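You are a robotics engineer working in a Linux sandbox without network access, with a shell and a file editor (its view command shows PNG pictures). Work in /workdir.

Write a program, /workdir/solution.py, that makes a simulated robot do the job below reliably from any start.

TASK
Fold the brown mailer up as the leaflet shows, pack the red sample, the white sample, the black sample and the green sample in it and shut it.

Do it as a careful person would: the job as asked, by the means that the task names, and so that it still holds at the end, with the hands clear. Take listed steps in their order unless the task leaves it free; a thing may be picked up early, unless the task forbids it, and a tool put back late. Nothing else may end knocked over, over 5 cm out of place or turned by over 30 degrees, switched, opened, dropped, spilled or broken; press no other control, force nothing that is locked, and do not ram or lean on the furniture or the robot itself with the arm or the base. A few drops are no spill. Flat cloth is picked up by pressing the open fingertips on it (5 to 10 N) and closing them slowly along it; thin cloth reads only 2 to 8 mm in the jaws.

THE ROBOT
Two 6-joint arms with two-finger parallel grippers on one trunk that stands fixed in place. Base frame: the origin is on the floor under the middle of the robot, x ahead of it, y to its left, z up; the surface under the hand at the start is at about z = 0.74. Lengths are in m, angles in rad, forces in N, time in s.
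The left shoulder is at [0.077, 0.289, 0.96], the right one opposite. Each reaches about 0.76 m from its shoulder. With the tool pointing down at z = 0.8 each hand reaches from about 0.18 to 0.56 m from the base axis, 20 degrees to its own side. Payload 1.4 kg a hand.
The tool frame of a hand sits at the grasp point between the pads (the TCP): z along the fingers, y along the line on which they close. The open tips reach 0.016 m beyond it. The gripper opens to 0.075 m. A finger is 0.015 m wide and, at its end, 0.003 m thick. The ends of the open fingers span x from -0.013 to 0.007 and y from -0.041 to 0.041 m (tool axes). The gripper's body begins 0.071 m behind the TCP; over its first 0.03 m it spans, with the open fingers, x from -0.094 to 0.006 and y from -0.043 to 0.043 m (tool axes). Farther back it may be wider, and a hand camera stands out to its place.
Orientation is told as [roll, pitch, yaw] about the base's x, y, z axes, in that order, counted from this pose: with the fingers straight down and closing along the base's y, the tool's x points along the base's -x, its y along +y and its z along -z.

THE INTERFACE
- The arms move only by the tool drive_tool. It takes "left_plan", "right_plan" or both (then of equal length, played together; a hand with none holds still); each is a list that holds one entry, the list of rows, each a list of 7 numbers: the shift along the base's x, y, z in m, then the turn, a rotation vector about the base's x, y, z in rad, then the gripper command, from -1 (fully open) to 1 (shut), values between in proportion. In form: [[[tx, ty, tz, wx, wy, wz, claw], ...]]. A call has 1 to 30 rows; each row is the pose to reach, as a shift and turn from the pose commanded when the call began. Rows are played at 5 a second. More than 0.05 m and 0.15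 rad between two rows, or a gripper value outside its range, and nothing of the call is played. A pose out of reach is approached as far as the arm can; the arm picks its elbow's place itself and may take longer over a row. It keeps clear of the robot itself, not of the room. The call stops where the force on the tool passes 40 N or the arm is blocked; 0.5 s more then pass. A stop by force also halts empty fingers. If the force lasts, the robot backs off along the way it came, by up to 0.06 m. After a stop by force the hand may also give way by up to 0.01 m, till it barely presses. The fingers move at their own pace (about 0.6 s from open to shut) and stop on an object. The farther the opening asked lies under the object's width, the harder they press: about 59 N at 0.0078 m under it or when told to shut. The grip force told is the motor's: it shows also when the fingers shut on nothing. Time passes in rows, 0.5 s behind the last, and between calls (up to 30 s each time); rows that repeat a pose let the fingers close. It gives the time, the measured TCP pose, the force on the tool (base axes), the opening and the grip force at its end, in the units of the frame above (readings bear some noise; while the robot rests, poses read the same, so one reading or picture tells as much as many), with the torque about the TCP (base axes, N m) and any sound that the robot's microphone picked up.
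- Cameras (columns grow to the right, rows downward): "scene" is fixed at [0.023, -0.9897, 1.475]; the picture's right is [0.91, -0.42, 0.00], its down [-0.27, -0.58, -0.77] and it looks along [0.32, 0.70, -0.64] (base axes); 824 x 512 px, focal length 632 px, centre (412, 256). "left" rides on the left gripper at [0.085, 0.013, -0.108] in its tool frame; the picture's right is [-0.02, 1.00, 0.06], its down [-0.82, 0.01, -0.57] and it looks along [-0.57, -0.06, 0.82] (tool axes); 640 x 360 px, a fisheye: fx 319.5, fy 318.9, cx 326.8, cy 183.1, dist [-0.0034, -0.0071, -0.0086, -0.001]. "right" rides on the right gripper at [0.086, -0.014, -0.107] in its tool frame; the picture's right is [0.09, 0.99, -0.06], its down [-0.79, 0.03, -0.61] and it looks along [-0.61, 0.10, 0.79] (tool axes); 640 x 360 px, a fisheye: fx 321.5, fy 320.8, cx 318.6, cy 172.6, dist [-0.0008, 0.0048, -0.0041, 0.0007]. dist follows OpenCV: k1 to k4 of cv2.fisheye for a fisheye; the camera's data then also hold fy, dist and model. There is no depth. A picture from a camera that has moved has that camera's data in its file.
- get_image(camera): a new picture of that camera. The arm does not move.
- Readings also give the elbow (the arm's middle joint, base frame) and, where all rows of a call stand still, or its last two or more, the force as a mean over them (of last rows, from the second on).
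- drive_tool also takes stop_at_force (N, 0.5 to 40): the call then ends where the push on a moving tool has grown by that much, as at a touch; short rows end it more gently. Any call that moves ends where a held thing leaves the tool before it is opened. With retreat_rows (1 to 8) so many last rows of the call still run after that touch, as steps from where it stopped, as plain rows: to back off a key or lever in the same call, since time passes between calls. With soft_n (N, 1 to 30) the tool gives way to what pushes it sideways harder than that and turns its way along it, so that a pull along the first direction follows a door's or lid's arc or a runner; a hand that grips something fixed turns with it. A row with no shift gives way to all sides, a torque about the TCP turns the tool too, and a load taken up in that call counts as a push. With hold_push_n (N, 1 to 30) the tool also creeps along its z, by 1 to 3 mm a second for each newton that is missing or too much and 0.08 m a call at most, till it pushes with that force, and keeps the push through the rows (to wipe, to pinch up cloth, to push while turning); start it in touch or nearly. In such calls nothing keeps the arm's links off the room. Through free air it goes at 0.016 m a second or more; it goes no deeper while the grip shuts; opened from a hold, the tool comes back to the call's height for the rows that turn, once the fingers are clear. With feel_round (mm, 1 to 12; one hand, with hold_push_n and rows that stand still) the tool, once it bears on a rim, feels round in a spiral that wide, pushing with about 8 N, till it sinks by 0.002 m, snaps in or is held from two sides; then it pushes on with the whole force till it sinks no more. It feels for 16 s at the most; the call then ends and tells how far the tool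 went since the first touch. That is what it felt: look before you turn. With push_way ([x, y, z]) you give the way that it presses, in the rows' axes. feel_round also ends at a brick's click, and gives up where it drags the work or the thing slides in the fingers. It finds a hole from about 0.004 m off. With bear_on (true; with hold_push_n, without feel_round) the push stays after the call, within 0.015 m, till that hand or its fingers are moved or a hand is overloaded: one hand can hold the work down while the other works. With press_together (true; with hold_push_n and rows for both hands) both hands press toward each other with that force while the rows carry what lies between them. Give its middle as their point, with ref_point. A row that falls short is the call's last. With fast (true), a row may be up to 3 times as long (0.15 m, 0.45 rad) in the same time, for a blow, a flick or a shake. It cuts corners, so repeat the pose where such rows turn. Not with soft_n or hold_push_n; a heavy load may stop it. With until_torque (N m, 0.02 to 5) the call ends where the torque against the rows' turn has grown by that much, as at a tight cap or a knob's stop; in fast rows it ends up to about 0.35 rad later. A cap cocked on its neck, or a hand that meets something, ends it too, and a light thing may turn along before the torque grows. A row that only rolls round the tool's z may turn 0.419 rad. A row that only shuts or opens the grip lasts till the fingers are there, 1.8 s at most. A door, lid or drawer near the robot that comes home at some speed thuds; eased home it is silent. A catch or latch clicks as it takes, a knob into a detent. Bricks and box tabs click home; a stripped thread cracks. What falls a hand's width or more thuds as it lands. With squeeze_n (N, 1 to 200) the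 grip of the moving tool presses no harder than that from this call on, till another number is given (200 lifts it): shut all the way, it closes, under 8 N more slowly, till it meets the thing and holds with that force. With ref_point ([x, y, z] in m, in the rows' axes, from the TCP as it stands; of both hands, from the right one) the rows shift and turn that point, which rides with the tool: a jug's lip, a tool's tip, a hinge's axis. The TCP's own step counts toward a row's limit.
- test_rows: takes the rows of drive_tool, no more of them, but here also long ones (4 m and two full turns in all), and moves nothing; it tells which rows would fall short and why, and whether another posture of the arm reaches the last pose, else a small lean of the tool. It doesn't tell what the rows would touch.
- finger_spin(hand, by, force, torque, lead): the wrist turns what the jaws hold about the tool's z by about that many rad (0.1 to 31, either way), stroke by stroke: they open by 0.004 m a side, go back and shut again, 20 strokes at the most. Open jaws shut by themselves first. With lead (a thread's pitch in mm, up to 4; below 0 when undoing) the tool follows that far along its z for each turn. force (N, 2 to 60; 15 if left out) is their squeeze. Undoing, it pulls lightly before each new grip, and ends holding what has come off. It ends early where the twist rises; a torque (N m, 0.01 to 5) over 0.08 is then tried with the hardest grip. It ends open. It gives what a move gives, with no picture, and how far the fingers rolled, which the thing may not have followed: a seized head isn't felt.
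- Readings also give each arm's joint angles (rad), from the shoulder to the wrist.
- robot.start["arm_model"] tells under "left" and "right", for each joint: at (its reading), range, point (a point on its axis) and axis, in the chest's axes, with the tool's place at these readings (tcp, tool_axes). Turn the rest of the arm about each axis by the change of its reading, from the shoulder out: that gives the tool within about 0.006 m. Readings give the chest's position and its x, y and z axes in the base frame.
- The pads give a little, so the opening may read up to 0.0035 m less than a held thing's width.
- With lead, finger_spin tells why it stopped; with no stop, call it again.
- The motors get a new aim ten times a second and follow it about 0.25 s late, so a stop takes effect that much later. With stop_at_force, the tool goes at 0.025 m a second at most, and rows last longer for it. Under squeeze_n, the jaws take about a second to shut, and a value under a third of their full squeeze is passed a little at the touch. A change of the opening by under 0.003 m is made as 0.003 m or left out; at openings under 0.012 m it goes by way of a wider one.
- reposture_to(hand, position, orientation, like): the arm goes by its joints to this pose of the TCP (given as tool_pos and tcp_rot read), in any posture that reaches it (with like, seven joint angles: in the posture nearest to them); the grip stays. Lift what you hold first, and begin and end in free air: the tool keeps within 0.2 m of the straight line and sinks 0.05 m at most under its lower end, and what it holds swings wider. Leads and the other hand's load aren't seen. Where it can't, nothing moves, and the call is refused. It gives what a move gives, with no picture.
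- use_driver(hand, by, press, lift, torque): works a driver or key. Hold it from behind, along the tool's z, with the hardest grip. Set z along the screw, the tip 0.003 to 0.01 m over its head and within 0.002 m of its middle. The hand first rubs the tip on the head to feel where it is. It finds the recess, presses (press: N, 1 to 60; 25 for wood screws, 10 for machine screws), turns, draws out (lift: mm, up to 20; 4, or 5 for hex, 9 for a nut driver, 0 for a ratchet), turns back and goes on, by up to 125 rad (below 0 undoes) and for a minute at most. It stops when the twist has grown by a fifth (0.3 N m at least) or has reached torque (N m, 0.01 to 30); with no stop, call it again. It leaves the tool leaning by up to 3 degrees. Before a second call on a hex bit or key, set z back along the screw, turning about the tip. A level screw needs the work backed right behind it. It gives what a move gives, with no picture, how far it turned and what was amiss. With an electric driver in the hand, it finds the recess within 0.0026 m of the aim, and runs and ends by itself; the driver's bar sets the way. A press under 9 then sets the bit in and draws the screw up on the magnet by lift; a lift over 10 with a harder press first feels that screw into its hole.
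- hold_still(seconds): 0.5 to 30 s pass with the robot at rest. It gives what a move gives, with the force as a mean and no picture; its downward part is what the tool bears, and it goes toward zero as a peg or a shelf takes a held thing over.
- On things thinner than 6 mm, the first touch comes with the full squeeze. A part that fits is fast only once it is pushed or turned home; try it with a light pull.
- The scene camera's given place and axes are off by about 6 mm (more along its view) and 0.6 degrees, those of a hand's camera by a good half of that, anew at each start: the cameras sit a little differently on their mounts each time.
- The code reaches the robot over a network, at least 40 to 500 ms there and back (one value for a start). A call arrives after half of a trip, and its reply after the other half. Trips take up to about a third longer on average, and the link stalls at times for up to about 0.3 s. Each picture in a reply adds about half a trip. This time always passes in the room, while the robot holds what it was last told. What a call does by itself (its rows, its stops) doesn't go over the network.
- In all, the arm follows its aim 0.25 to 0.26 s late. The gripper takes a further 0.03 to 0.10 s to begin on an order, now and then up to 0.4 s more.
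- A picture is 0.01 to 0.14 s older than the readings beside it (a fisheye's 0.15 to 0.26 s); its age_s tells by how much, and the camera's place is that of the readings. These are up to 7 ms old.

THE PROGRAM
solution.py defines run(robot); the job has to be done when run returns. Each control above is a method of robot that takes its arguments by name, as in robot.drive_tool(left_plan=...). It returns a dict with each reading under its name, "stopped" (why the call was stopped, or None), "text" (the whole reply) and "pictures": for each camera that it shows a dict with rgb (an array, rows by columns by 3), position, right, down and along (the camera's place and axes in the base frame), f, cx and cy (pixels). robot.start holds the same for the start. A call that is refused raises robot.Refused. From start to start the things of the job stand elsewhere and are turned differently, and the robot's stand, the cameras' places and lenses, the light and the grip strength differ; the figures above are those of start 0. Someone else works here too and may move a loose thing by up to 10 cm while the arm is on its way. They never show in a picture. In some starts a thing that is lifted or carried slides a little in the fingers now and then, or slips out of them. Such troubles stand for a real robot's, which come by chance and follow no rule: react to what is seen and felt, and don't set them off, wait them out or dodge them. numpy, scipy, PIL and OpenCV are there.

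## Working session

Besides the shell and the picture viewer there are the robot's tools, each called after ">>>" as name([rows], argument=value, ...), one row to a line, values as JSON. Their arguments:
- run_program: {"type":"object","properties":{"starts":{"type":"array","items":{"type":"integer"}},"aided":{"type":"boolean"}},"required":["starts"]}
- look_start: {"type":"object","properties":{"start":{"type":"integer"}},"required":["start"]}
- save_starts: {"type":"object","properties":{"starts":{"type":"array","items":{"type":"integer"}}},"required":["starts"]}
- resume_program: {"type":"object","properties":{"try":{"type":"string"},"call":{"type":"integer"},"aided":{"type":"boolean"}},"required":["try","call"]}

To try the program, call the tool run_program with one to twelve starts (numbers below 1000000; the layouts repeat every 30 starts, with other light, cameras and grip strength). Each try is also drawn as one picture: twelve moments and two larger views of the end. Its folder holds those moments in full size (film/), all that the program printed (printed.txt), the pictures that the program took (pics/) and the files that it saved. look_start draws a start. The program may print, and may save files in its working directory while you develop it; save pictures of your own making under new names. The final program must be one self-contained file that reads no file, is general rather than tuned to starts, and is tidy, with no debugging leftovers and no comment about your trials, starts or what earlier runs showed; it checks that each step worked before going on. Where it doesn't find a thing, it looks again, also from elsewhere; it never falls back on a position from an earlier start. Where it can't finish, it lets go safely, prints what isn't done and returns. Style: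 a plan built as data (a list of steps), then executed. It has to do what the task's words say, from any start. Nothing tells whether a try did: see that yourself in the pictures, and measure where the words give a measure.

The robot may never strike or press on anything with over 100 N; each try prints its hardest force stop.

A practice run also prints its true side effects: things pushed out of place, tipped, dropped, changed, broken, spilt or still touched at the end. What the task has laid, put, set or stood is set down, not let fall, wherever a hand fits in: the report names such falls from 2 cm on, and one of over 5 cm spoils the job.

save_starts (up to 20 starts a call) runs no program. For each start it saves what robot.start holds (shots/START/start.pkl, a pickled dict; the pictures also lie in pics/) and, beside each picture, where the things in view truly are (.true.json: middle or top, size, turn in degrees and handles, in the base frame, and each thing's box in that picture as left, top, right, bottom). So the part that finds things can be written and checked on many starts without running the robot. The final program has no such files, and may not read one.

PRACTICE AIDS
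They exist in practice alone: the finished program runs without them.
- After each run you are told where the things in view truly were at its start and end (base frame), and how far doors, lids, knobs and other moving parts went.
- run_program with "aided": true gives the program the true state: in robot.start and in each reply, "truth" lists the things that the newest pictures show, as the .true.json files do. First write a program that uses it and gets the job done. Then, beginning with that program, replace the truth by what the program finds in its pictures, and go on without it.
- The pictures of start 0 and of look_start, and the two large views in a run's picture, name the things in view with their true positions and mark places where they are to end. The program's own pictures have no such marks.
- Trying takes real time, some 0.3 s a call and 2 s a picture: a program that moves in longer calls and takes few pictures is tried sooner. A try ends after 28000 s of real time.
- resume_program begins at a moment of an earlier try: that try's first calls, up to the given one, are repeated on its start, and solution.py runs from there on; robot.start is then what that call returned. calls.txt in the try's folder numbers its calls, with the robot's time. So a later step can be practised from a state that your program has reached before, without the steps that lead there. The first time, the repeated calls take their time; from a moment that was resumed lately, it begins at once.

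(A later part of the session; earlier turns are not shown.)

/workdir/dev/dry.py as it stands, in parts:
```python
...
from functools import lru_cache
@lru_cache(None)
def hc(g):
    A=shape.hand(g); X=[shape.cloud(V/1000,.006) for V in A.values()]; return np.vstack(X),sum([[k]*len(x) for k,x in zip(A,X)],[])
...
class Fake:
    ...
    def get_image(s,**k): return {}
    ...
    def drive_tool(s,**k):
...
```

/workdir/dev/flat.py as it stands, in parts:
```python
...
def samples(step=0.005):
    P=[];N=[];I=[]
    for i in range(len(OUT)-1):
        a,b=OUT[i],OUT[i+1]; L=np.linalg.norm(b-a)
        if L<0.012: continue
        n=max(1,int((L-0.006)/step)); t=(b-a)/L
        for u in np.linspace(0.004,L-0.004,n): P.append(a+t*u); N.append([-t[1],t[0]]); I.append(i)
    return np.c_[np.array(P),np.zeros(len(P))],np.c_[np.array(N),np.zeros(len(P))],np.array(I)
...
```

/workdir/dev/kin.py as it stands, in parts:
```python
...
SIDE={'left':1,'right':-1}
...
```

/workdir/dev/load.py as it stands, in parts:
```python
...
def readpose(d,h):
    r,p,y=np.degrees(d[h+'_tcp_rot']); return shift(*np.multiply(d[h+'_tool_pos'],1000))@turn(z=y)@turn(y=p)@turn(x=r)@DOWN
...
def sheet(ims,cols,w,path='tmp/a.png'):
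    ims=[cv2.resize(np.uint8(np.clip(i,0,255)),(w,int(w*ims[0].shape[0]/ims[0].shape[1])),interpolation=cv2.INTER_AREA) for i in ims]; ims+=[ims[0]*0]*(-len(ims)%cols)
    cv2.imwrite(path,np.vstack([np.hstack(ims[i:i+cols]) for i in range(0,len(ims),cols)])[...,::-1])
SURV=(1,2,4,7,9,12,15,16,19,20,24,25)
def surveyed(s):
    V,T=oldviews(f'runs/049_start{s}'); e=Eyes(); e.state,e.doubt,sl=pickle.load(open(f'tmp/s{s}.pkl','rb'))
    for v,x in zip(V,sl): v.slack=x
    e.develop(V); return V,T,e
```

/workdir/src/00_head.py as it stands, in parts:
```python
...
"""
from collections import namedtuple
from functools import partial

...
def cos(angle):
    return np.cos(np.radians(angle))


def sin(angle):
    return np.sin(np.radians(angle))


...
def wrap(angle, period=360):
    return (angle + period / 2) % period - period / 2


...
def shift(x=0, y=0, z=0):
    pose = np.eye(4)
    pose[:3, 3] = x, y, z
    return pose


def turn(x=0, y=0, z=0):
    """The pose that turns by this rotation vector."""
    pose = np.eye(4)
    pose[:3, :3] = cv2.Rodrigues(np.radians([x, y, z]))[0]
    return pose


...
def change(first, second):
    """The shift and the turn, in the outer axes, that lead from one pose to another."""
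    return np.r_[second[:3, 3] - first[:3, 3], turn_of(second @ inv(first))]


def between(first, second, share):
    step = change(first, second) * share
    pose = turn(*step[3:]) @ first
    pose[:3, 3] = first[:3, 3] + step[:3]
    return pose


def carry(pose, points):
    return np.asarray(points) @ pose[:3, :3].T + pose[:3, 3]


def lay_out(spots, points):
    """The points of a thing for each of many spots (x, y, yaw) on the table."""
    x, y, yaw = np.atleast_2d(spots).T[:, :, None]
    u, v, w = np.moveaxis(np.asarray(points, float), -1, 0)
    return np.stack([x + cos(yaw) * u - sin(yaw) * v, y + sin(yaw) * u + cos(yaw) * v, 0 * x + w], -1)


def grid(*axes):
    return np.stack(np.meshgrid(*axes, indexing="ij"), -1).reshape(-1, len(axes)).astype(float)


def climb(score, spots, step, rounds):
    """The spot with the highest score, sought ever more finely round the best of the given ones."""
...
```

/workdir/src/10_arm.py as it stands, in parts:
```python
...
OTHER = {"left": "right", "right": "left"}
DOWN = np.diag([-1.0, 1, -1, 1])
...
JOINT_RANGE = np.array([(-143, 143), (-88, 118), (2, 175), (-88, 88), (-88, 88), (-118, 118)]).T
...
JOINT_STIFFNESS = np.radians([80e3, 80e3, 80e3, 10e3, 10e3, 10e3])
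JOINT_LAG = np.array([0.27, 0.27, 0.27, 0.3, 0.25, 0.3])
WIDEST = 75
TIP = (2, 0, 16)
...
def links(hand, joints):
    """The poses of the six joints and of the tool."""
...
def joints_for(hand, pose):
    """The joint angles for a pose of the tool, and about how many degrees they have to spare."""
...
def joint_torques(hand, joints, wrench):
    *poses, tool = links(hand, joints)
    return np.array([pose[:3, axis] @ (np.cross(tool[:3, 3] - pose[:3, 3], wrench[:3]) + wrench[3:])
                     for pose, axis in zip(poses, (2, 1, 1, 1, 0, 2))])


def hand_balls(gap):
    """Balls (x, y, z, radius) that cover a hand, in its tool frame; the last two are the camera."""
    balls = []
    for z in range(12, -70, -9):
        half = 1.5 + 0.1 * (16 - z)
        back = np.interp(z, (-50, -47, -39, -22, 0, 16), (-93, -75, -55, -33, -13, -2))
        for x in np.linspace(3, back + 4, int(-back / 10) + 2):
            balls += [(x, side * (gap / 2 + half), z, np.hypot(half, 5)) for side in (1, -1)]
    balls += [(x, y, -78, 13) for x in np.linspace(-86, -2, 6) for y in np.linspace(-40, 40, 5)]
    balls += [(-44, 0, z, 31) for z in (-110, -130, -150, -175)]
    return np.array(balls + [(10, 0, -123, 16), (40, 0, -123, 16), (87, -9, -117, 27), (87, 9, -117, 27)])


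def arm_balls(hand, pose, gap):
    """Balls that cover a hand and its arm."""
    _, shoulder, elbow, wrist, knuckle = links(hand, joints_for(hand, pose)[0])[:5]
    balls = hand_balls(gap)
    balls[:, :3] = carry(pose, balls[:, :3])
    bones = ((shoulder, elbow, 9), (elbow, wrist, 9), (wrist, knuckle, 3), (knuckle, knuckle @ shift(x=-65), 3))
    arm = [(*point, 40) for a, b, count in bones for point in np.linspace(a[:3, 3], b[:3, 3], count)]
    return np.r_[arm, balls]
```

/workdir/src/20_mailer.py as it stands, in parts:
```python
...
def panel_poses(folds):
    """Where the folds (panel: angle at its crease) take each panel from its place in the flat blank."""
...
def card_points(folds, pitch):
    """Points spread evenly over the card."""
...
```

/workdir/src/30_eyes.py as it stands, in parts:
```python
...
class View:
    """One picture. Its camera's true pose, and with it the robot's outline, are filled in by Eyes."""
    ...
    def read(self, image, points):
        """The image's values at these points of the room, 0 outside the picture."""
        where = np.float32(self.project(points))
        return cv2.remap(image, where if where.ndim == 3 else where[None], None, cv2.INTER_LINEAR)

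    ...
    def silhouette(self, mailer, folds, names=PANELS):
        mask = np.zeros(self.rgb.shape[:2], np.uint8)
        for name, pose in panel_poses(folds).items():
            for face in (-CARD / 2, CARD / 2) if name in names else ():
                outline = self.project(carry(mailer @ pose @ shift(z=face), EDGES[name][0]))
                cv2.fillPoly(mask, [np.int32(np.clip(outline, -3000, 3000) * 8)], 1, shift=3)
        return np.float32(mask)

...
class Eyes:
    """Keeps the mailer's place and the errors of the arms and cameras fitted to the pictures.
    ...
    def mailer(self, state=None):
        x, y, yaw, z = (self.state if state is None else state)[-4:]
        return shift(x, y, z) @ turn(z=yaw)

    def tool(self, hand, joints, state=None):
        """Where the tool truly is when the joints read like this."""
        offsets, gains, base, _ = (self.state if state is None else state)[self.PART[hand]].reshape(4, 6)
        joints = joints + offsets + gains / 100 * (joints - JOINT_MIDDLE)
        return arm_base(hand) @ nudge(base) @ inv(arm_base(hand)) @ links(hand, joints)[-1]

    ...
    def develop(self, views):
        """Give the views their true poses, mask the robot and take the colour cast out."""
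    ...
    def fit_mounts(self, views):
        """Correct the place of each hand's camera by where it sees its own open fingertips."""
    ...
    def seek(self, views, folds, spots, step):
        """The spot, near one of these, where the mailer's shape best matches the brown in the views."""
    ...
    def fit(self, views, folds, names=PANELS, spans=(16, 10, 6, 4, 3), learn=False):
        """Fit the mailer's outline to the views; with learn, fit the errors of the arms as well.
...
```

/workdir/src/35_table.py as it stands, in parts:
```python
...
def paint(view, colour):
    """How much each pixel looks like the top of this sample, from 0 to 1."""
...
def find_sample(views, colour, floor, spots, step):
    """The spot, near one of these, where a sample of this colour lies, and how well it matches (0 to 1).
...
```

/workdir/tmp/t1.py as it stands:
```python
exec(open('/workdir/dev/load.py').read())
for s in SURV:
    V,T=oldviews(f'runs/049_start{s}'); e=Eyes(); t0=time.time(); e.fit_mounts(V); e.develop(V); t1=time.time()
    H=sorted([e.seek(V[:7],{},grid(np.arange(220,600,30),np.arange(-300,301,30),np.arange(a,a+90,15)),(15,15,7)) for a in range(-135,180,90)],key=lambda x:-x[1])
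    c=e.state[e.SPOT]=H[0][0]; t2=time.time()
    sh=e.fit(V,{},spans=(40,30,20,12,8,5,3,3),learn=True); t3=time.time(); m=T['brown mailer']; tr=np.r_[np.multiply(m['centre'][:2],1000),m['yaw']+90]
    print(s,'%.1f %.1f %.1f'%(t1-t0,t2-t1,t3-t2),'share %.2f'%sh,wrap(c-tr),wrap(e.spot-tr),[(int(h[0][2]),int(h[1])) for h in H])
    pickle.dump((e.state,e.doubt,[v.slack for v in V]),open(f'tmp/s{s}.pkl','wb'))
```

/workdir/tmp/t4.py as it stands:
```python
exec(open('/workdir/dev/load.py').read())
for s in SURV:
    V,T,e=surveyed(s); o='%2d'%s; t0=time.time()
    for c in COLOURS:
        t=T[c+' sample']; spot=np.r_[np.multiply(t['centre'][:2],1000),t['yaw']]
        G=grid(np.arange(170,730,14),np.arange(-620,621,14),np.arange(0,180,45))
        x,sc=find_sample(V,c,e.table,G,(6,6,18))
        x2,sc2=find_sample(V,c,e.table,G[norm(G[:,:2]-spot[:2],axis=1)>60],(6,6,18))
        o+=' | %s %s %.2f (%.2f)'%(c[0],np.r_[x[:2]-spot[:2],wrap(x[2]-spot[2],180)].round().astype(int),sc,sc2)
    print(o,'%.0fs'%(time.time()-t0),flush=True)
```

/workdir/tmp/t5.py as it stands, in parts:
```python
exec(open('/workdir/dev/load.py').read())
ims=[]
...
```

View /workdir/tmp/a.png

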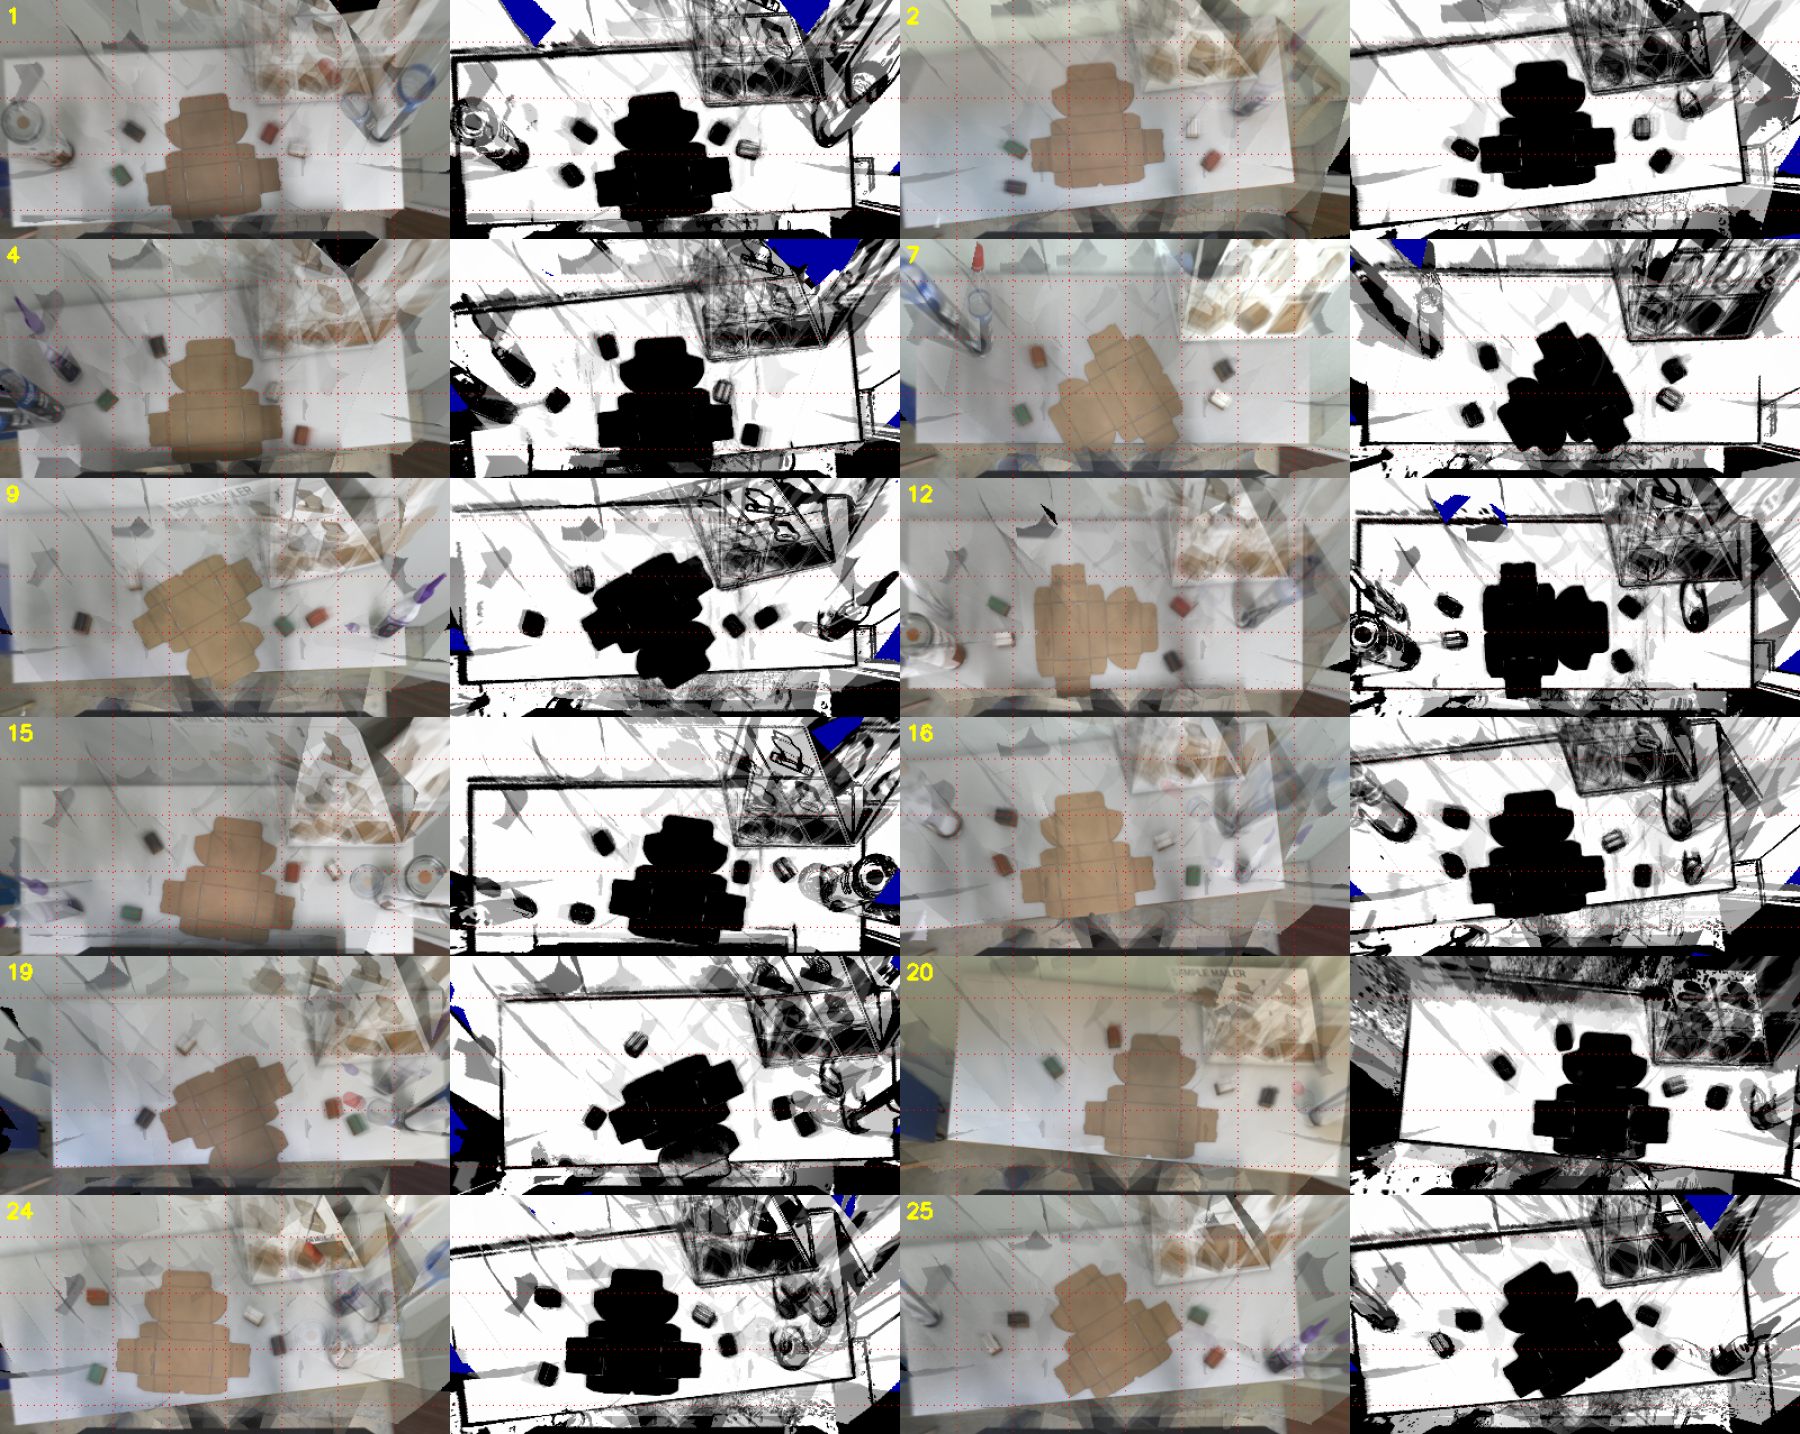

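```bash
cd /workdir && cat > tmp/t6.py <<'E'
exec(open('/workdir/dev/load.py').read())
import re
seen={}
for f in sorted(glob.glob('runs/0[1-4]*/log.pkl')):
    if '049' in f or '013' in f: continue
    for d in pickle.load(open(f,'rb')):
        if not isinstance(d,dict): continue
        for l in d.get('text','').split('\n'):
            if l and not l.startswith(('left_','right_','chest','time')) and d.get('tag','').startswith('go'): seen.setdefault(re.sub(r'[-\d.]+|left|right','',l)[:50],(l[:330],d.get('stopped')))
for v in seen.values(): print(v)
print([k for k in d])
for s in SURV[:8]:
    L=pickle.load(open(f'runs/049_start{s}/log.pkl','rb')); o=[]
    for h in SIDE:
        E=[]
        for d in L:
            if d['tag'].startswith('go'):
                W=shift(*d['want'][h][0]*1000); W[:3,:3]=d['want'][h][1]; E.append(change(W,readpose(d,h)))
        o+=[np.mean(E,0),np.std(E,0)[:3]]
    print(s,*o)
E
python tmp/t6.py
```

```text
("left joints allow a turn about the tool's z of: [2.443, -1.745]", None)
('right hand out of reach, approached as far as the arm can: row 9 (row 9: the arm would meet the other arm; short by 0.006 m and 0.14 rad)', None)
('the right forearm leant on something, up to 5 N', None)
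('stops so far: 1, the hardest at 46 N', 'stopped in row 8 (left hand): the force on the tool passed its limit at 46 N (the readings are from after the stop); the commanded pose is now the measured one')
('stopped in row 8 (left hand): the force on the tool passed its limit at 46 N (the readings are from after the stop); the commanded pose is now the measured one', 'stopped in row 8 (left hand): the force on the tool passed its limit at 46 N (the readings are from after the stop); the commanded pose is now the measured one')
('heard: click, click', None)
('stopped in row 4 (right hand): the held thing left the tool; the commanded pose is now the measured one', 'stopped in row 4 (right hand): the held thing left the tool; the commanded pose is now the measured one')
['stopped', 'text', 'time_s', 'left_tool_pos', 'left_tcp_rot', 'left_ft_force', 'left_mean force', 'left_moment', 'left_opening', 'left_grip_force', 'left_joint angles', 'left_elbow', 'right_tool_pos', 'right_tcp_rot', 'right_ft_force', 'right_mean force', 'right_moment', 'right_opening', 'right_grip_force', 'right_joint angles', 'right_elbow', "right joints allow a turn about the tool's z of", 'chest position', 'chest axes', 'truth', 'pictures', 'taken', 'tag', 'cmd', 'want', 'wall']
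1 [ 0.2 -0.4  0.7 -0.1 -0.1 -0.1] [0.6 1.7 0.5] [ 0.4 -0.1 -0.  -0.  -0.3 -0.1] [0.9 1.2 0.5]
2 [ 0.7 -0.   0.2 -0.  -0.1 -0. ] [1.  1.2 0.6] [ 0.2  0.3  0.5 -0.  -0.1 -0.1] [1.5 1.9 0.6]
4 [ 0.5 -0.4  0.1  0.  -0.1  0.1] [1.  1.2 0.3] [ 0.5 -1.  -0.1 -0.1 -0.1 -0. ] [1.1 1.5 0.5]
7 [ 0.5 -0.2  0.3  0.  -0.1 -0. ] [1.4 1.6 0.7] [ 0.   0.7  0.3  0.2 -0.   0.1] [1.1 0.9 0.4]
9 [ 0.3 -0.5  0.4  0.  -0.1  0.1] [1.  1.5 1.4] [-0.   0.8 -0.3 -0.  -0.1 -0.1] [1.8 1.5 0.6]
12 [ 0.1 -1.3  0.6 -0.3 -0.1  0.1] [1.4 1.2 0.7] [ 0.3  0.5 -0.  -0.1 -0.1 -0. ] [1.6 2.2 1.1]
15 [ 0.1 -0.  -0.  -0.1 -0.   0. ] [0.9 1.4 0.6] [ 0.3  0.2 -0.4  0.1 -0.1  0.1] [1.3 1.2 0.6]
16 [ 1.  -0.7  0.2  0.  -0.1 -0.1] [1.2 1.3 0.5] [-0.1 -0.2 -0.3 -0.1 -0.1  0. ] [1.7 1.5 0.5]
```

```bash
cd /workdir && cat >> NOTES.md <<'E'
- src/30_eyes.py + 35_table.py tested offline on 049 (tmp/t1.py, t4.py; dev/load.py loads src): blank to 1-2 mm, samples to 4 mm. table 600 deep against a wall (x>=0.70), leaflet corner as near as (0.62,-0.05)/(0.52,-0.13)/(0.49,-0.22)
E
python - <<'E'
p='src/10_arm.py'; s=open(p).read()
s=s.replace("def hand_balls(gap):","@lru_cache(None)\ndef hand_balls(gap):").replace("    balls = hand_balls(gap)\n","    balls = hand_balls(round(gap)).copy()\n")
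open(p,'w').write(s)
p='src/00_head.py'; s=open(p).read(); s=s.replace("import partial","import lru_cache, partial").replace("from collections","import re\nfrom collections"); open(p,'w').write(s)
p='src/30_eyes.py'; s=open(p).read()
s=s.rstrip('\n')+'''

    def gauge(self, views, folds, name, angles):
        """The one of these angles of a crease that best matches the views, or else is nearest to the one in folds."""
        def match(angle):
            shapes = (view.silhouette(self.mailer(), {**folds, name: angle}) for view in views)
            return sum(np.vdot(shape, view.card) for shape, view in zip(shapes, views)) - 4 * abs(angle - folds[name])

        return max(angles, key=match)


'''
open(p,'w').write(s)
E
cat >> src/35_table.py <<'E'
class Table:
    """A map of the table top: how far each place is from its near edge and from anything in the way."""
    CELL, X, Y = 5, np.arange(60, 1000, 5), np.arange(-800, 801, 5)

    def __init__(self, views, height, loose):
        """loose holds points all over the mailer and the samples, which are not in the way."""
        cells = grid(self.X, self.Y, [height]).reshape(len(self.X), len(self.Y), 3)
        x, y = cells[..., 0], cells[..., 1]
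        bare, seen = 0.05, 0.05
        for view in views:
            light, warmth, green = np.moveaxis(cv2.GaussianBlur(view.tint, (0, 0), 1), -1, 0)
            plain = (np.hypot(*np.gradient(light)) < 0.022) & (abs(warmth) < 0.24) & (abs(green) < 0.08) & (light > -0.9)
            rays = view.pose[:3, 3] - cells
            detail = view.focal[0] * rays[..., 2] / (rays ** 2).sum(-1)
            weight = detail * view.read(cv2.erode(view.clear, np.ones((25, 25))), cells)
            bare, seen = bare + weight * view.read(np.float32(plain), cells), seen + weight
        away = cKDTree(loose[:, :2]).query(cells[..., :2], distance_upper_bound=50)[0]
        bare, covered = bare / seen, away < 26

        def edges(slope):
            """How sharply the bare top ends toward the robot and toward the wall, on lines of this slope."""
            use = ~covered & (abs(y) < 500)
            line = np.int32(np.clip((x - slope * y - self.X[0])[use] / self.CELL, 0, len(self.X) - 1))
            level = (np.bincount(line, bare[use], len(self.X)) + 1) / (np.bincount(line, None, len(self.X)) + 1)
            wide = ndimage.uniform_filter1d(level, 9)
            return (np.roll(wide, -7) ** 4 - level) * (self.X < 380), (np.roll(wide, 7) - level) * (self.X > 640)

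        self.slope = max(np.arange(-0.2, 0.2, 0.005), key=lambda slope: sum(edge.max() for edge in edges(slope)))
        self.near, far = (self.X[edge.argmax()] for edge in edges(self.slope))
        depth = x - self.slope * y
        free = ((ndimage.uniform_filter(bare, 2) > 0.5) & (depth < far)) | covered | (depth < self.near + 25)
        patches = ndimage.label(ndimage.distance_transform_edt(free & (depth > self.near)) > 5)[0]
        top = patches == np.bincount(patches[(away < 8) & (patches > 0)]).argmax()
        free &= (ndimage.distance_transform_edt(~top) <= 6) | (depth < self.near + 25)
        self.distances = ndimage.distance_transform_edt(free) * self.CELL

    def room(self, points):
        where = (np.moveaxis(points[..., :2] - (self.X[0], self.Y[0]), -1, 0)) / self.CELL
        return ndimage.map_coordinates(self.distances, where, order=1, mode="nearest")

    def inset(self, points):
        return points[..., 0] - self.slope * points[..., 1] - self.near


def sample_points(spots, height=0):
    return lay_out(spots, grid(np.linspace(-0.5, 0.5, 7), np.linspace(-0.5, 0.5, 5), [0]) * SAMPLE + (0, 0, height))


E
cat > src/40_hands.py <<'E'
# ---------------------------------------------------------------- moving the hands

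Aim = namedtuple("Aim", "pose gap wrench")


class Trouble(Exception):
    """A step has not gone as it should."""


def need(condition, otherwise):
    if not condition:
        raise Trouble(otherwise)


def tilt(inward=0, forward=0, spin=0):
    """An attitude of the hand, counted from fingers down; the fingers then point inward and forward."""
    return turn(y=-forward) @ turn(x=-inward) @ turn(z=spin)


def aim(place, attitude=np.eye(4), gap=0, point=TIP, force=(0, 0, 0), torque=(0, 0, 0), contact=None):
    """The hand with this point of it at the place, exerting a force there (or at contact) and a torque."""
    pose = shift(*place) @ attitude @ DOWN @ shift(*np.negative(point))
    lever = pose[:3, :3] @ (contact or point)
    return Aim(pose, gap, np.r_[force, np.cross(lever, force) + torque])


def placed(frame, goal, side=1):
    """An aim, given in this frame and mirrored if side is -1, in the room."""
    mirror = np.diag([1, side, 1, 1])
    axes = (frame @ mirror)[:3, :3]
    return Aim(frame @ mirror @ goal.pose @ mirror, goal.gap, np.r_[axes @ goal.wrench[:3], side * axes @ goal.wrench[3:]])


def blend(first, second, share):
    return Aim(between(first.pose, second.pose, share), *(a + (b - a) * share for a, b in zip(first[1:], second[1:])))


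def strides(first, second, longest, widest):
    step = change(first, second)
    return max(norm(step[:3]) / longest, norm(step[3:]) / widest)


class Hands:
    """Moves the tools to their true aims. The joints are springs, so a force is made by aiming beyond."""

    def __init__(self, robot, eyes):
        self.robot, self.eyes, self.reading = robot, eyes, robot.start
        self.sent, self.aims, self.drift, self.heard = {}, {}, {}, ""
        for hand in SIDE:
            self.start_afresh(hand, self.gap(hand))

    def gap(self, hand):
        return 1000 * self.reading[f"{hand}_opening"]

    def joints(self, hand):
        roll, pitch, yaw = np.degrees(self.reading[f"{hand}_tcp_rot"])
        place = np.multiply(self.reading[f"{hand}_tool_pos"], 1000)
        return joints_for(hand, shift(*place) @ turn(z=yaw) @ turn(y=pitch) @ turn(x=roll) @ DOWN)[0]

    def pose(self, hand):
        return self.eyes.tool(hand, self.joints(hand))

    def start_afresh(self, hand, gap):
        self.sent[hand] = links(hand, self.joints(hand))[-1]
        self.aims[hand] = Aim(self.pose(hand), gap, np.zeros(6))
        self.drift[hand] = self.joints(hand), np.zeros(6)

    def view(self, camera):
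        picture = self.robot.get_image(camera=camera)["pictures"][camera]
        return View(camera, picture, {hand: self.joints(hand) for hand in SIDE}, {hand: self.gap(hand) for hand in SIDE})

    def swing(self, hand, goal, start=None):
        """The way to an aim on which all joints turn evenly."""
        start = start or self.aims[hand]
        first, last = (self.eyes.joints(hand, end.pose)[0] for end in (start, goal))
        count = int(strides(start.pose, goal.pose, 80, 13) + abs(last - first)[5] / 60) + 1
        return [blend(start, goal, share)._replace(pose=self.eyes.tool(hand, first + (last - first) * share))
                for share in np.arange(1, count) / count] + [goal]

    def move(self, paths, speed=150, wait=0, **options):
        """Lead each hand along its list of aims, in step with the other, then wait for so many seconds."""
        rows = [{hand: self.aims[hand] for hand in paths}]
        for index in range(max(map(len, paths.values()))):
            legs = {hand: (rows[-1][hand], path[min(index, len(path) - 1)]) for hand, path in paths.items()}
            count = int(np.ceil(max(max(strides(a.pose, b.pose, speed / 5, 7.5), abs(b.gap - a.gap) / 25,
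                                        norm(b.wrench[:3] - a.wrench[:3]) / 6, 1) for a, b in legs.values()) - 1e-6))
            rows += [{hand: blend(*leg, (row + 1) / count) for hand, leg in legs.items()} for row in range(count)]
        rows = rows[1:] + rows[-1:] * round(5 * wait)
        self.heard = ""
        while rows:
            rows = self.play(rows, options)

    def command(self, hand, goal):
        """The pose to ask for: beyond the aim by what the friction and the wanted force take up."""
        joints = self.eyes.joints(hand, goal.pose)[0]
        before, way = self.drift[hand]
        way = np.clip(way + 2 * (joints - before), -1, 1)
        self.drift[hand] = joints, way
        joints = joints + way * JOINT_LAG + joint_torques(hand, joints, goal.wrench) / JOINT_STIFFNESS
        return links(hand, np.clip(joints, *JOINT_RANGE))[-1]

    def play(self, rows, options):
        """Send the rows, and return what is left to do if the robot breaks off because a finger lost touch."""
        orders, last = [], self.sent
        for index, row in enumerate(rows):
            poses = {hand: self.command(hand, goal) for hand, goal in row.items()}
            count = 1 + int(max(strides(last[hand], poses[hand], 49, 8.4) for hand in row))
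            orders += [(index, {hand: between(last[hand], poses[hand], (part + 1) / count) for hand in row})
                       for part in range(count)]
            last = poses
        for first in range(0, len(orders), 30):
            batch = orders[first:first + 30]
            plans = {f"{hand}_plan": [[self.order(hand, poses[hand], rows[index][hand].gap) for index, poses in batch]]
                     for hand in rows[0]}
            self.reading = self.robot.drive_tool(**plans, **options)
            text, stopped = self.reading["text"], self.reading["stopped"]
            self.heard += "".join(re.findall(r"heard:.*", text))
            if stopped or "out of reach" in text:
                number = re.search(r"row (\d+)", stopped or text)
                index = batch[min(int(number[1]), len(batch)) - 1 if number else 0][0]
                wanted = {**self.aims, **rows[index]}
                for hand in SIDE if stopped else rows[0]:
                    self.start_afresh(hand, wanted[hand].gap)
                need(stopped and "left the tool" in stopped, stopped or "a pose was out of reach")
                return [{**wanted, **row} for row in rows[index:]]
            self.sent.update(batch[-1][1])
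            self.aims.update(rows[batch[-1][0]])
        return []

    def order(self, hand, pose, gap):
        step = change(self.sent[hand], pose)
        return np.r_[step[:3] / 1000, np.radians(step[3:]), np.clip(1 - 2 * gap / WIDEST, -1, 1)].tolist()


E
cat > src/50_job.py <<'E'
# ---------------------------------------------------------------- the job and what is known about it

CAMERAS = ("left", "right", "scene")
HOME = aim((260, 270, 930), gap=WIDEST)
LOOKOUT = aim((-70, 125, 170), tilt(0, 8, -10), WIDEST)
SURVEY = [aim(place, tilt(*attitude), WIDEST) for place, attitude in (
    ((250, 300, 970), (0, 0, 0)), ((260, 100, 970), (0, 0, 0)), ((400, 170, 950), (0, 0, 60)),
    ((350, 150, 880), (40, 0, 85)), ((330, 100, 860), (25, 0, 0)), ((380, 200, 940), (0, 0, -80)))]
CLOSE_UPS = [aim(place, tilt(*attitude), WIDEST) for place, attitude in (
    ((-20, 160, 70), (45, 5, 0)), ((20, 130, 110), (55, 0, 88)), ((-70, 130, 60), (0, 0, 0)),
    ((0, 130, 50), (-10, 27, 0)), ((-10, 170, 130), (25, 5, -75)))]
ANYWHERE = grid(np.arange(170, 760, 14), np.arange(-640, 641, 14), np.arange(0, 180, 45))


class Job:
    def __init__(self, robot):
        self.eyes = Eyes()
        self.hands = Hands(robot, self.eyes)
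        self.folds = dict.fromkeys(PANELS, 0)
        self.samples, self.packed = {}, {}
        self.table = self.route = None

    def go(self, hand, path, other=None, **options):
        """Lead a hand along aims in the mailer's frame, and the other hand along other if that is given."""
        paths = {hand: path, OTHER[hand]: other}
        self.hands.move({hand: [placed(self.eyes.mailer(), goal, SIDE[hand]) for goal in path]
                         for hand, path in paths.items() if path}, **options)

    def visit(self, goal, frame=None, hands=SIDE):
        """Swing the hands through free air to an aim in a frame, the mailer's unless one is given."""
        frame = self.eyes.mailer() if frame is None else frame
        self.hands.move({hand: self.hands.swing(hand, placed(frame, goal, SIDE[hand])) for hand in hands}, 220, 0.2)

    def look(self, cameras=CAMERAS):
        views = [self.hands.view(camera) for camera in cameras]
        self.eyes.develop(views)
        return views

    def locate(self, views, panels=PANELS):
        """Bring the mailer's place up to date by the outline of these panels."""
        before = self.eyes.spot
        share = self.eyes.fit(views, self.folds, panels)
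        if share < 0.55:
            first = self.eyes.spot
            for view in views:
                view.slack = np.zeros(6)
            self.eyes.develop(views)
            around = before + grid(np.arange(-120, 121, 20), np.arange(-120, 121, 20), np.arange(-40, 41, 10))
            self.eyes.state[Eyes.SPOT] = self.eyes.seek(views, self.folds, around, (10, 10, 5))[0]
            again = self.eyes.fit(views, self.folds, panels, (30, 20, 12, 8, 5, 3, 3))
            if again < max(share, 0.3):
                self.eyes.state[Eyes.SPOT] = first if share > 0.3 else before
            need(max(share, again) > 0.3, "the mailer was not seen")

    def gauge(self, views, name, low, high, step=4):
        self.folds[name] = self.eyes.gauge(views, self.folds, name, range(low, high + 1, step))
        return self.folds[name]

    def spy(self, views, colour, spots):
        """Note where a sample lies on the table, if the views show it near one of the spots."""
        spot, match = find_sample(views, colour, self.eyes.table, spots, (6, 6, 18))
        found = match > (0.28 if colour == "white" else 0.12)
        if found:
            self.samples[colour] = spot
        return found

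    def let_go(self):
        """Stop pressing, open, draw the fingers out and go to the lookout."""
        self.hands.move({hand: [Aim(self.hands.pose(hand), goal.gap, np.zeros(6))]
                         for hand, goal in self.hands.aims.items()}, squeeze_n=200)
        paths = {}
        for hand, goal in self.hands.aims.items():
            loose = goal._replace(gap=max(goal.gap, min(self.hands.gap(hand) + 20, WIDEST)))
            back = loose._replace(pose=goal.pose @ shift(z=-45))
            rise = max(0, self.eyes.table + 130 - back.pose[2, 3])
            paths[hand] = [loose] * 3 + [back, loose._replace(pose=shift(z=rise) @ back.pose)]
        self.hands.move(paths, 100)
        self.visit(LOOKOUT)


# ---------------------------------------------------------------- finding things


def survey(job):
    """Find the flat blank and the samples, learn the arms' errors and map the table."""
    eyes, views = job.eyes, []
    for goal in SURVEY:
        job.visit(goal, np.eye(4))
        views += [job.hands.view(camera) for camera in (SIDE if views else CAMERAS)]
    eyes.fit_mounts(views)
    eyes.develop(views)
    places = np.arange(220, 620, 30), np.arange(-300, 301, 30)
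    guesses = [eyes.seek(views, {}, grid(*places, np.arange(yaw, yaw + 60, 15)), (15, 15, 7))
               for yaw in range(-150, 180, 60)]
    for spot, _ in sorted(guesses, key=lambda guess: -guess[1]):
        eyes.state[Eyes.SPOT] = *spot[:2], wrap(spot[2])
        if eyes.fit(views, {}, spans=(40, 30, 20, 12, 8, 5, 3, 3), learn=True) > 0.6:
            break
    else:
        raise Trouble("the flat mailer was not seen")
    for colour in COLOURS:
        if not job.spy(views, colour, ANYWHERE):
            search(job, colour)
    loose = [carry(eyes.mailer(), card_points({}, 8)), *sample_points(list(job.samples.values()))]
    job.table = Table(views, eyes.table, np.vstack(loose))


def search(job, colour):
    """Look all over the table for a sample, from one place after another."""
    views = []
    for goal in (HOME, aim((400, 260, 900), tilt(0, 10, 30), WIDEST), aim((330, 200, 930), tilt(0, 15, -40), WIDEST)):
        job.visit(goal, np.eye(4))
        views += job.look()
        if job.spy(views, colour, ANYWHERE):
            return
    raise Trouble(f"the {colour} sample was not seen")


E
cat > src/55_carry.py <<'E'
# ---------------------------------------------------------------- carrying samples

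SQUEEZE, HOVER = 15, 55
Grip = namedtuple("Grip", "hand twist lean ahead", defaults=[0])
SLOTS = [(x, side * 42, lean, ahead) for x, lean, ahead in ((29, 38, -8), (-21, 22, 0)) for side in (1, -1)]
DOORSTEP = (0, 215)


def on_sample(job, spot, grip, rise=0, gap=WIDEST, press=0):
    frame = shift(*spot[:2], job.eyes.table) @ turn(z=spot[2] + grip.twist)
    return placed(frame, aim((grip.ahead, 0, 6 + rise), tilt(0, grip.lean), gap, force=(0, 0, -press)))


def clearance(job, hand, path, things):
    """About how many mm the arm has to spare along a path; things is a tree of points to keep off."""
    least = np.inf
    for goal in path:
        balls = arm_balls(hand, goal.pose, goal.gap)
        middles, radii = balls[:, :3], balls[:, 3]
        height = middles[:, 2] - radii - job.eyes.table
        trunk = np.maximum(middles[:, 0] - 178, middles[:, 2] - 855) - radii
        clutter = np.maximum(job.table.room(middles) - radii - 10, height - 275)
        least = min(least, 3 * (job.eyes.joints(hand, goal.pose)[1] - 2), trunk.min(), clutter.min(),
                    height[radii > 12].min() - 8, (things.query(middles)[0] - radii).min() - 2)
    return least


def plan_carry(job, colour, targets):
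    """A grip on the sample and the first of the target spots to which it can be carried."""
    spot = job.samples[colour]
    others = [sample_points(place, job.eyes.table + SAMPLE[2])[0] for name, place in job.samples.items() if name != colour]
    card = carry(job.eyes.mailer(), card_points(job.folds, 10))
    things = cKDTree(np.vstack([card[card[:, 2] > job.eyes.table + 5], np.zeros((1, 3)), *others]))
    hand = "left" if spot[1] > job.route[-1][1] else "right"
    options = []
    for twist, cost in ((0, 0), (90, 15), (14, 20), (-14, 20), (27, 35), (-27, 35)):
        for grip in (Grip(hand, twist + half, lean) for half in (0, 180) for lean in (0, 15, -15, 30, 42)):
            room = clearance(job, hand, [on_sample(job, spot, grip, rise) for rise in (0, HOVER)], things)
            if room > 0:
                room = min(room, clearance(job, hand, way_to(job, on_sample(job, spot, grip, HOVER), hand), things))
                options.append((cost + abs(grip.lean) / 2 + abs(wrap(spot[2] + grip.twist)) / 15 - min(room, 25), room, grip))
    for _, room, grip in sorted(options):
        for target in targets if room > 0 else ():
            start, end, down, up = (on_sample(job, *at) for at in (
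                (spot, grip, 28), (target, grip, 28), (target, grip), (target, grip, HOVER)))
            if clearance(job, hand, [down], things) > 5 and clearance(
                    job, hand, way_to(job, up, hand) + level(job.hands.swing(hand, end, start)), things) > 0:
                return grip, target
    raise Trouble(f"no way to take the {colour} sample")


def way_to(job, goal, hand):
    """From the hand's home to an aim low over the table, coming down only at the end."""
    above = goal._replace(pose=shift(-15, 0, 45) @ goal.pose)
    home = placed(np.eye(4), HOME, SIDE[hand])
    return [home, *job.hands.swing(hand, above, home), goal]


def level(path):
    return [goal._replace(pose=shift(z=path[-1].pose[2, 3] - goal.pose[2, 3]) @ goal.pose) for goal in path]


def take(job, colour, grip):
    """From hovering over the sample, look at it closely and grip it."""
    before = job.samples[colour]
    near = before + grid(np.arange(-24, 25, 12), np.arange(-24, 25, 12), (-30, 0, 30))
    need(job.spy(job.look([grip.hand]), colour, near), f"the {colour} sample is no longer there")
    spot = job.samples[colour]
    need(norm(spot[:2] - before[:2]) < 15 and abs(spot[2] - before[2]) < 15, f"the {colour} sample has moved")
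    job.hands.move({grip.hand: [on_sample(job, spot, grip, rise) for rise in (30, 18, 9, 3, 0)]}, wait=0.2)
    job.hands.move({grip.hand: [on_sample(job, spot, grip, gap=0)]}, wait=0.8, squeeze_n=SQUEEZE)
    still_held(job, colour, grip)
    return spot


def still_held(job, colour, grip):
    width = SAMPLE[0 if grip.twist % 180 == 90 else 1]
    need(abs(job.hands.gap(grip.hand) - width) < 6, f"the {colour} sample is not in the fingers")


def put(job, spot, grip, height, gap, rise):
    """Set the held sample down, open to the gap and rise."""
    at = partial(on_sample, job, spot, grip)
    job.hands.move({grip.hand: [at(height + 8, 0), at(height + 3, 0), at(height, 0, 1.5)]}, 80, 0.2)
    job.hands.move({grip.hand: [at(height, gap)] * 4 + [at(height + 20, gap), at(rise, gap)]}, 80)


def move_sample(job, colour, targets):
    """Carry a sample low over the table to the first target spot that can be reached."""
    grip, target = plan_carry(job, colour, targets)
    hand = grip.hand
    job.visit(HOME, np.eye(4))
    job.hands.move({hand: way_to(job, on_sample(job, job.samples[colour], grip, HOVER), hand)}, 200, 0.2)
    spot = take(job, colour, grip)
    start, end = on_sample(job, spot, grip, 28, 0), on_sample(job, target, grip, 28, 0)
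    job.hands.move({hand: [start] + level(job.hands.swing(hand, end, start))})
    still_held(job, colour, grip)
    put(job, target, grip, 0, WIDEST, HOVER)
    job.samples[colour] = target + (0, 0, wrap(grip.twist, 90))
    seen = job.spy(job.look([hand]), colour, job.samples[colour] + grid((-12, 0, 12), (-12, 0, 12), [0]))
    job.hands.move({hand: way_to(job, on_sample(job, target, grip, HOVER), hand)[::-1]}, 200, squeeze_n=200)
    need(seen, f"the {colour} sample is not where it was put")


def in_room(spot, x, y, yaw):
    """A spot given in the frame of another spot, in the room."""
    return np.r_[lay_out(spot, [(x, y, 0)])[0, 0, :2], spot[2] + yaw]


def pack(job, colour):
    """Lay the sample square beside the box, take it by its ends and set it into a free corner."""
    hand = "left" if job.samples[colour][1] > job.route[-1][1] else "right"
    doorstep = in_room(job.eyes.spot, DOORSTEP[0], SIDE[hand] * DOORSTEP[1], 90)
    for _ in range(3):
        off = job.samples[colour] - doorstep
        if norm(off[:2]) < 15 and abs(wrap(off[2], 180)) < 12:
            break
        move_sample(job, colour, [doorstep + (0, 0, yaw) for yaw in (0, 180, 45, 225, 135, 315, 90, 270)])
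    else:
        raise Trouble(f"the {colour} sample does not lie ready")
    job.visit(LOOKOUT)
    job.locate(job.look(), BODY)
    taken = np.array([(0, 0, 0), *job.packed.values()])

    def worth(slot):
        return min(norm(taken[:, :2] - in_room(job.eyes.spot, *slot[:2], 0)[:2], axis=1).min(), 42), slot[1] * SIDE[hand]

    x, y, lean, ahead = max(SLOTS, key=worth)
    slot, grip = in_room(job.eyes.spot, x, y, 90), Grip(hand, -90, lean, ahead)
    job.samples[colour][2] = slot[2] + wrap(job.samples[colour][2] - slot[2], 180)
    job.visit(HOME, np.eye(4))
    job.hands.move({hand: way_to(job, on_sample(job, job.samples[colour], grip, HOVER), hand)}, 200, 0.2)
    spot = take(job, colour, grip)
    gate = in_room(job.eyes.spot, x - 15, SIDE[hand] * DOORSTEP[1], 90)
    job.hands.move({hand: [on_sample(job, spot, grip, 25, 0), on_sample(job, gate, grip, 82, 0)]})
    still_held(job, colour, grip)
    job.hands.move({hand: [on_sample(job, in_room(job.eyes.spot, x - 10, y, 90), grip, 82, 0),
                           on_sample(job, slot, grip, 45, 0)]}, 120)
    still_held(job, colour, grip)
    put(job, slot, grip, CARD, 69, 45)
    job.hands.move({hand: [on_sample(job, in_room(job.eyes.spot, x - 15, y, 90), grip, 110, 69)]}, squeeze_n=200)


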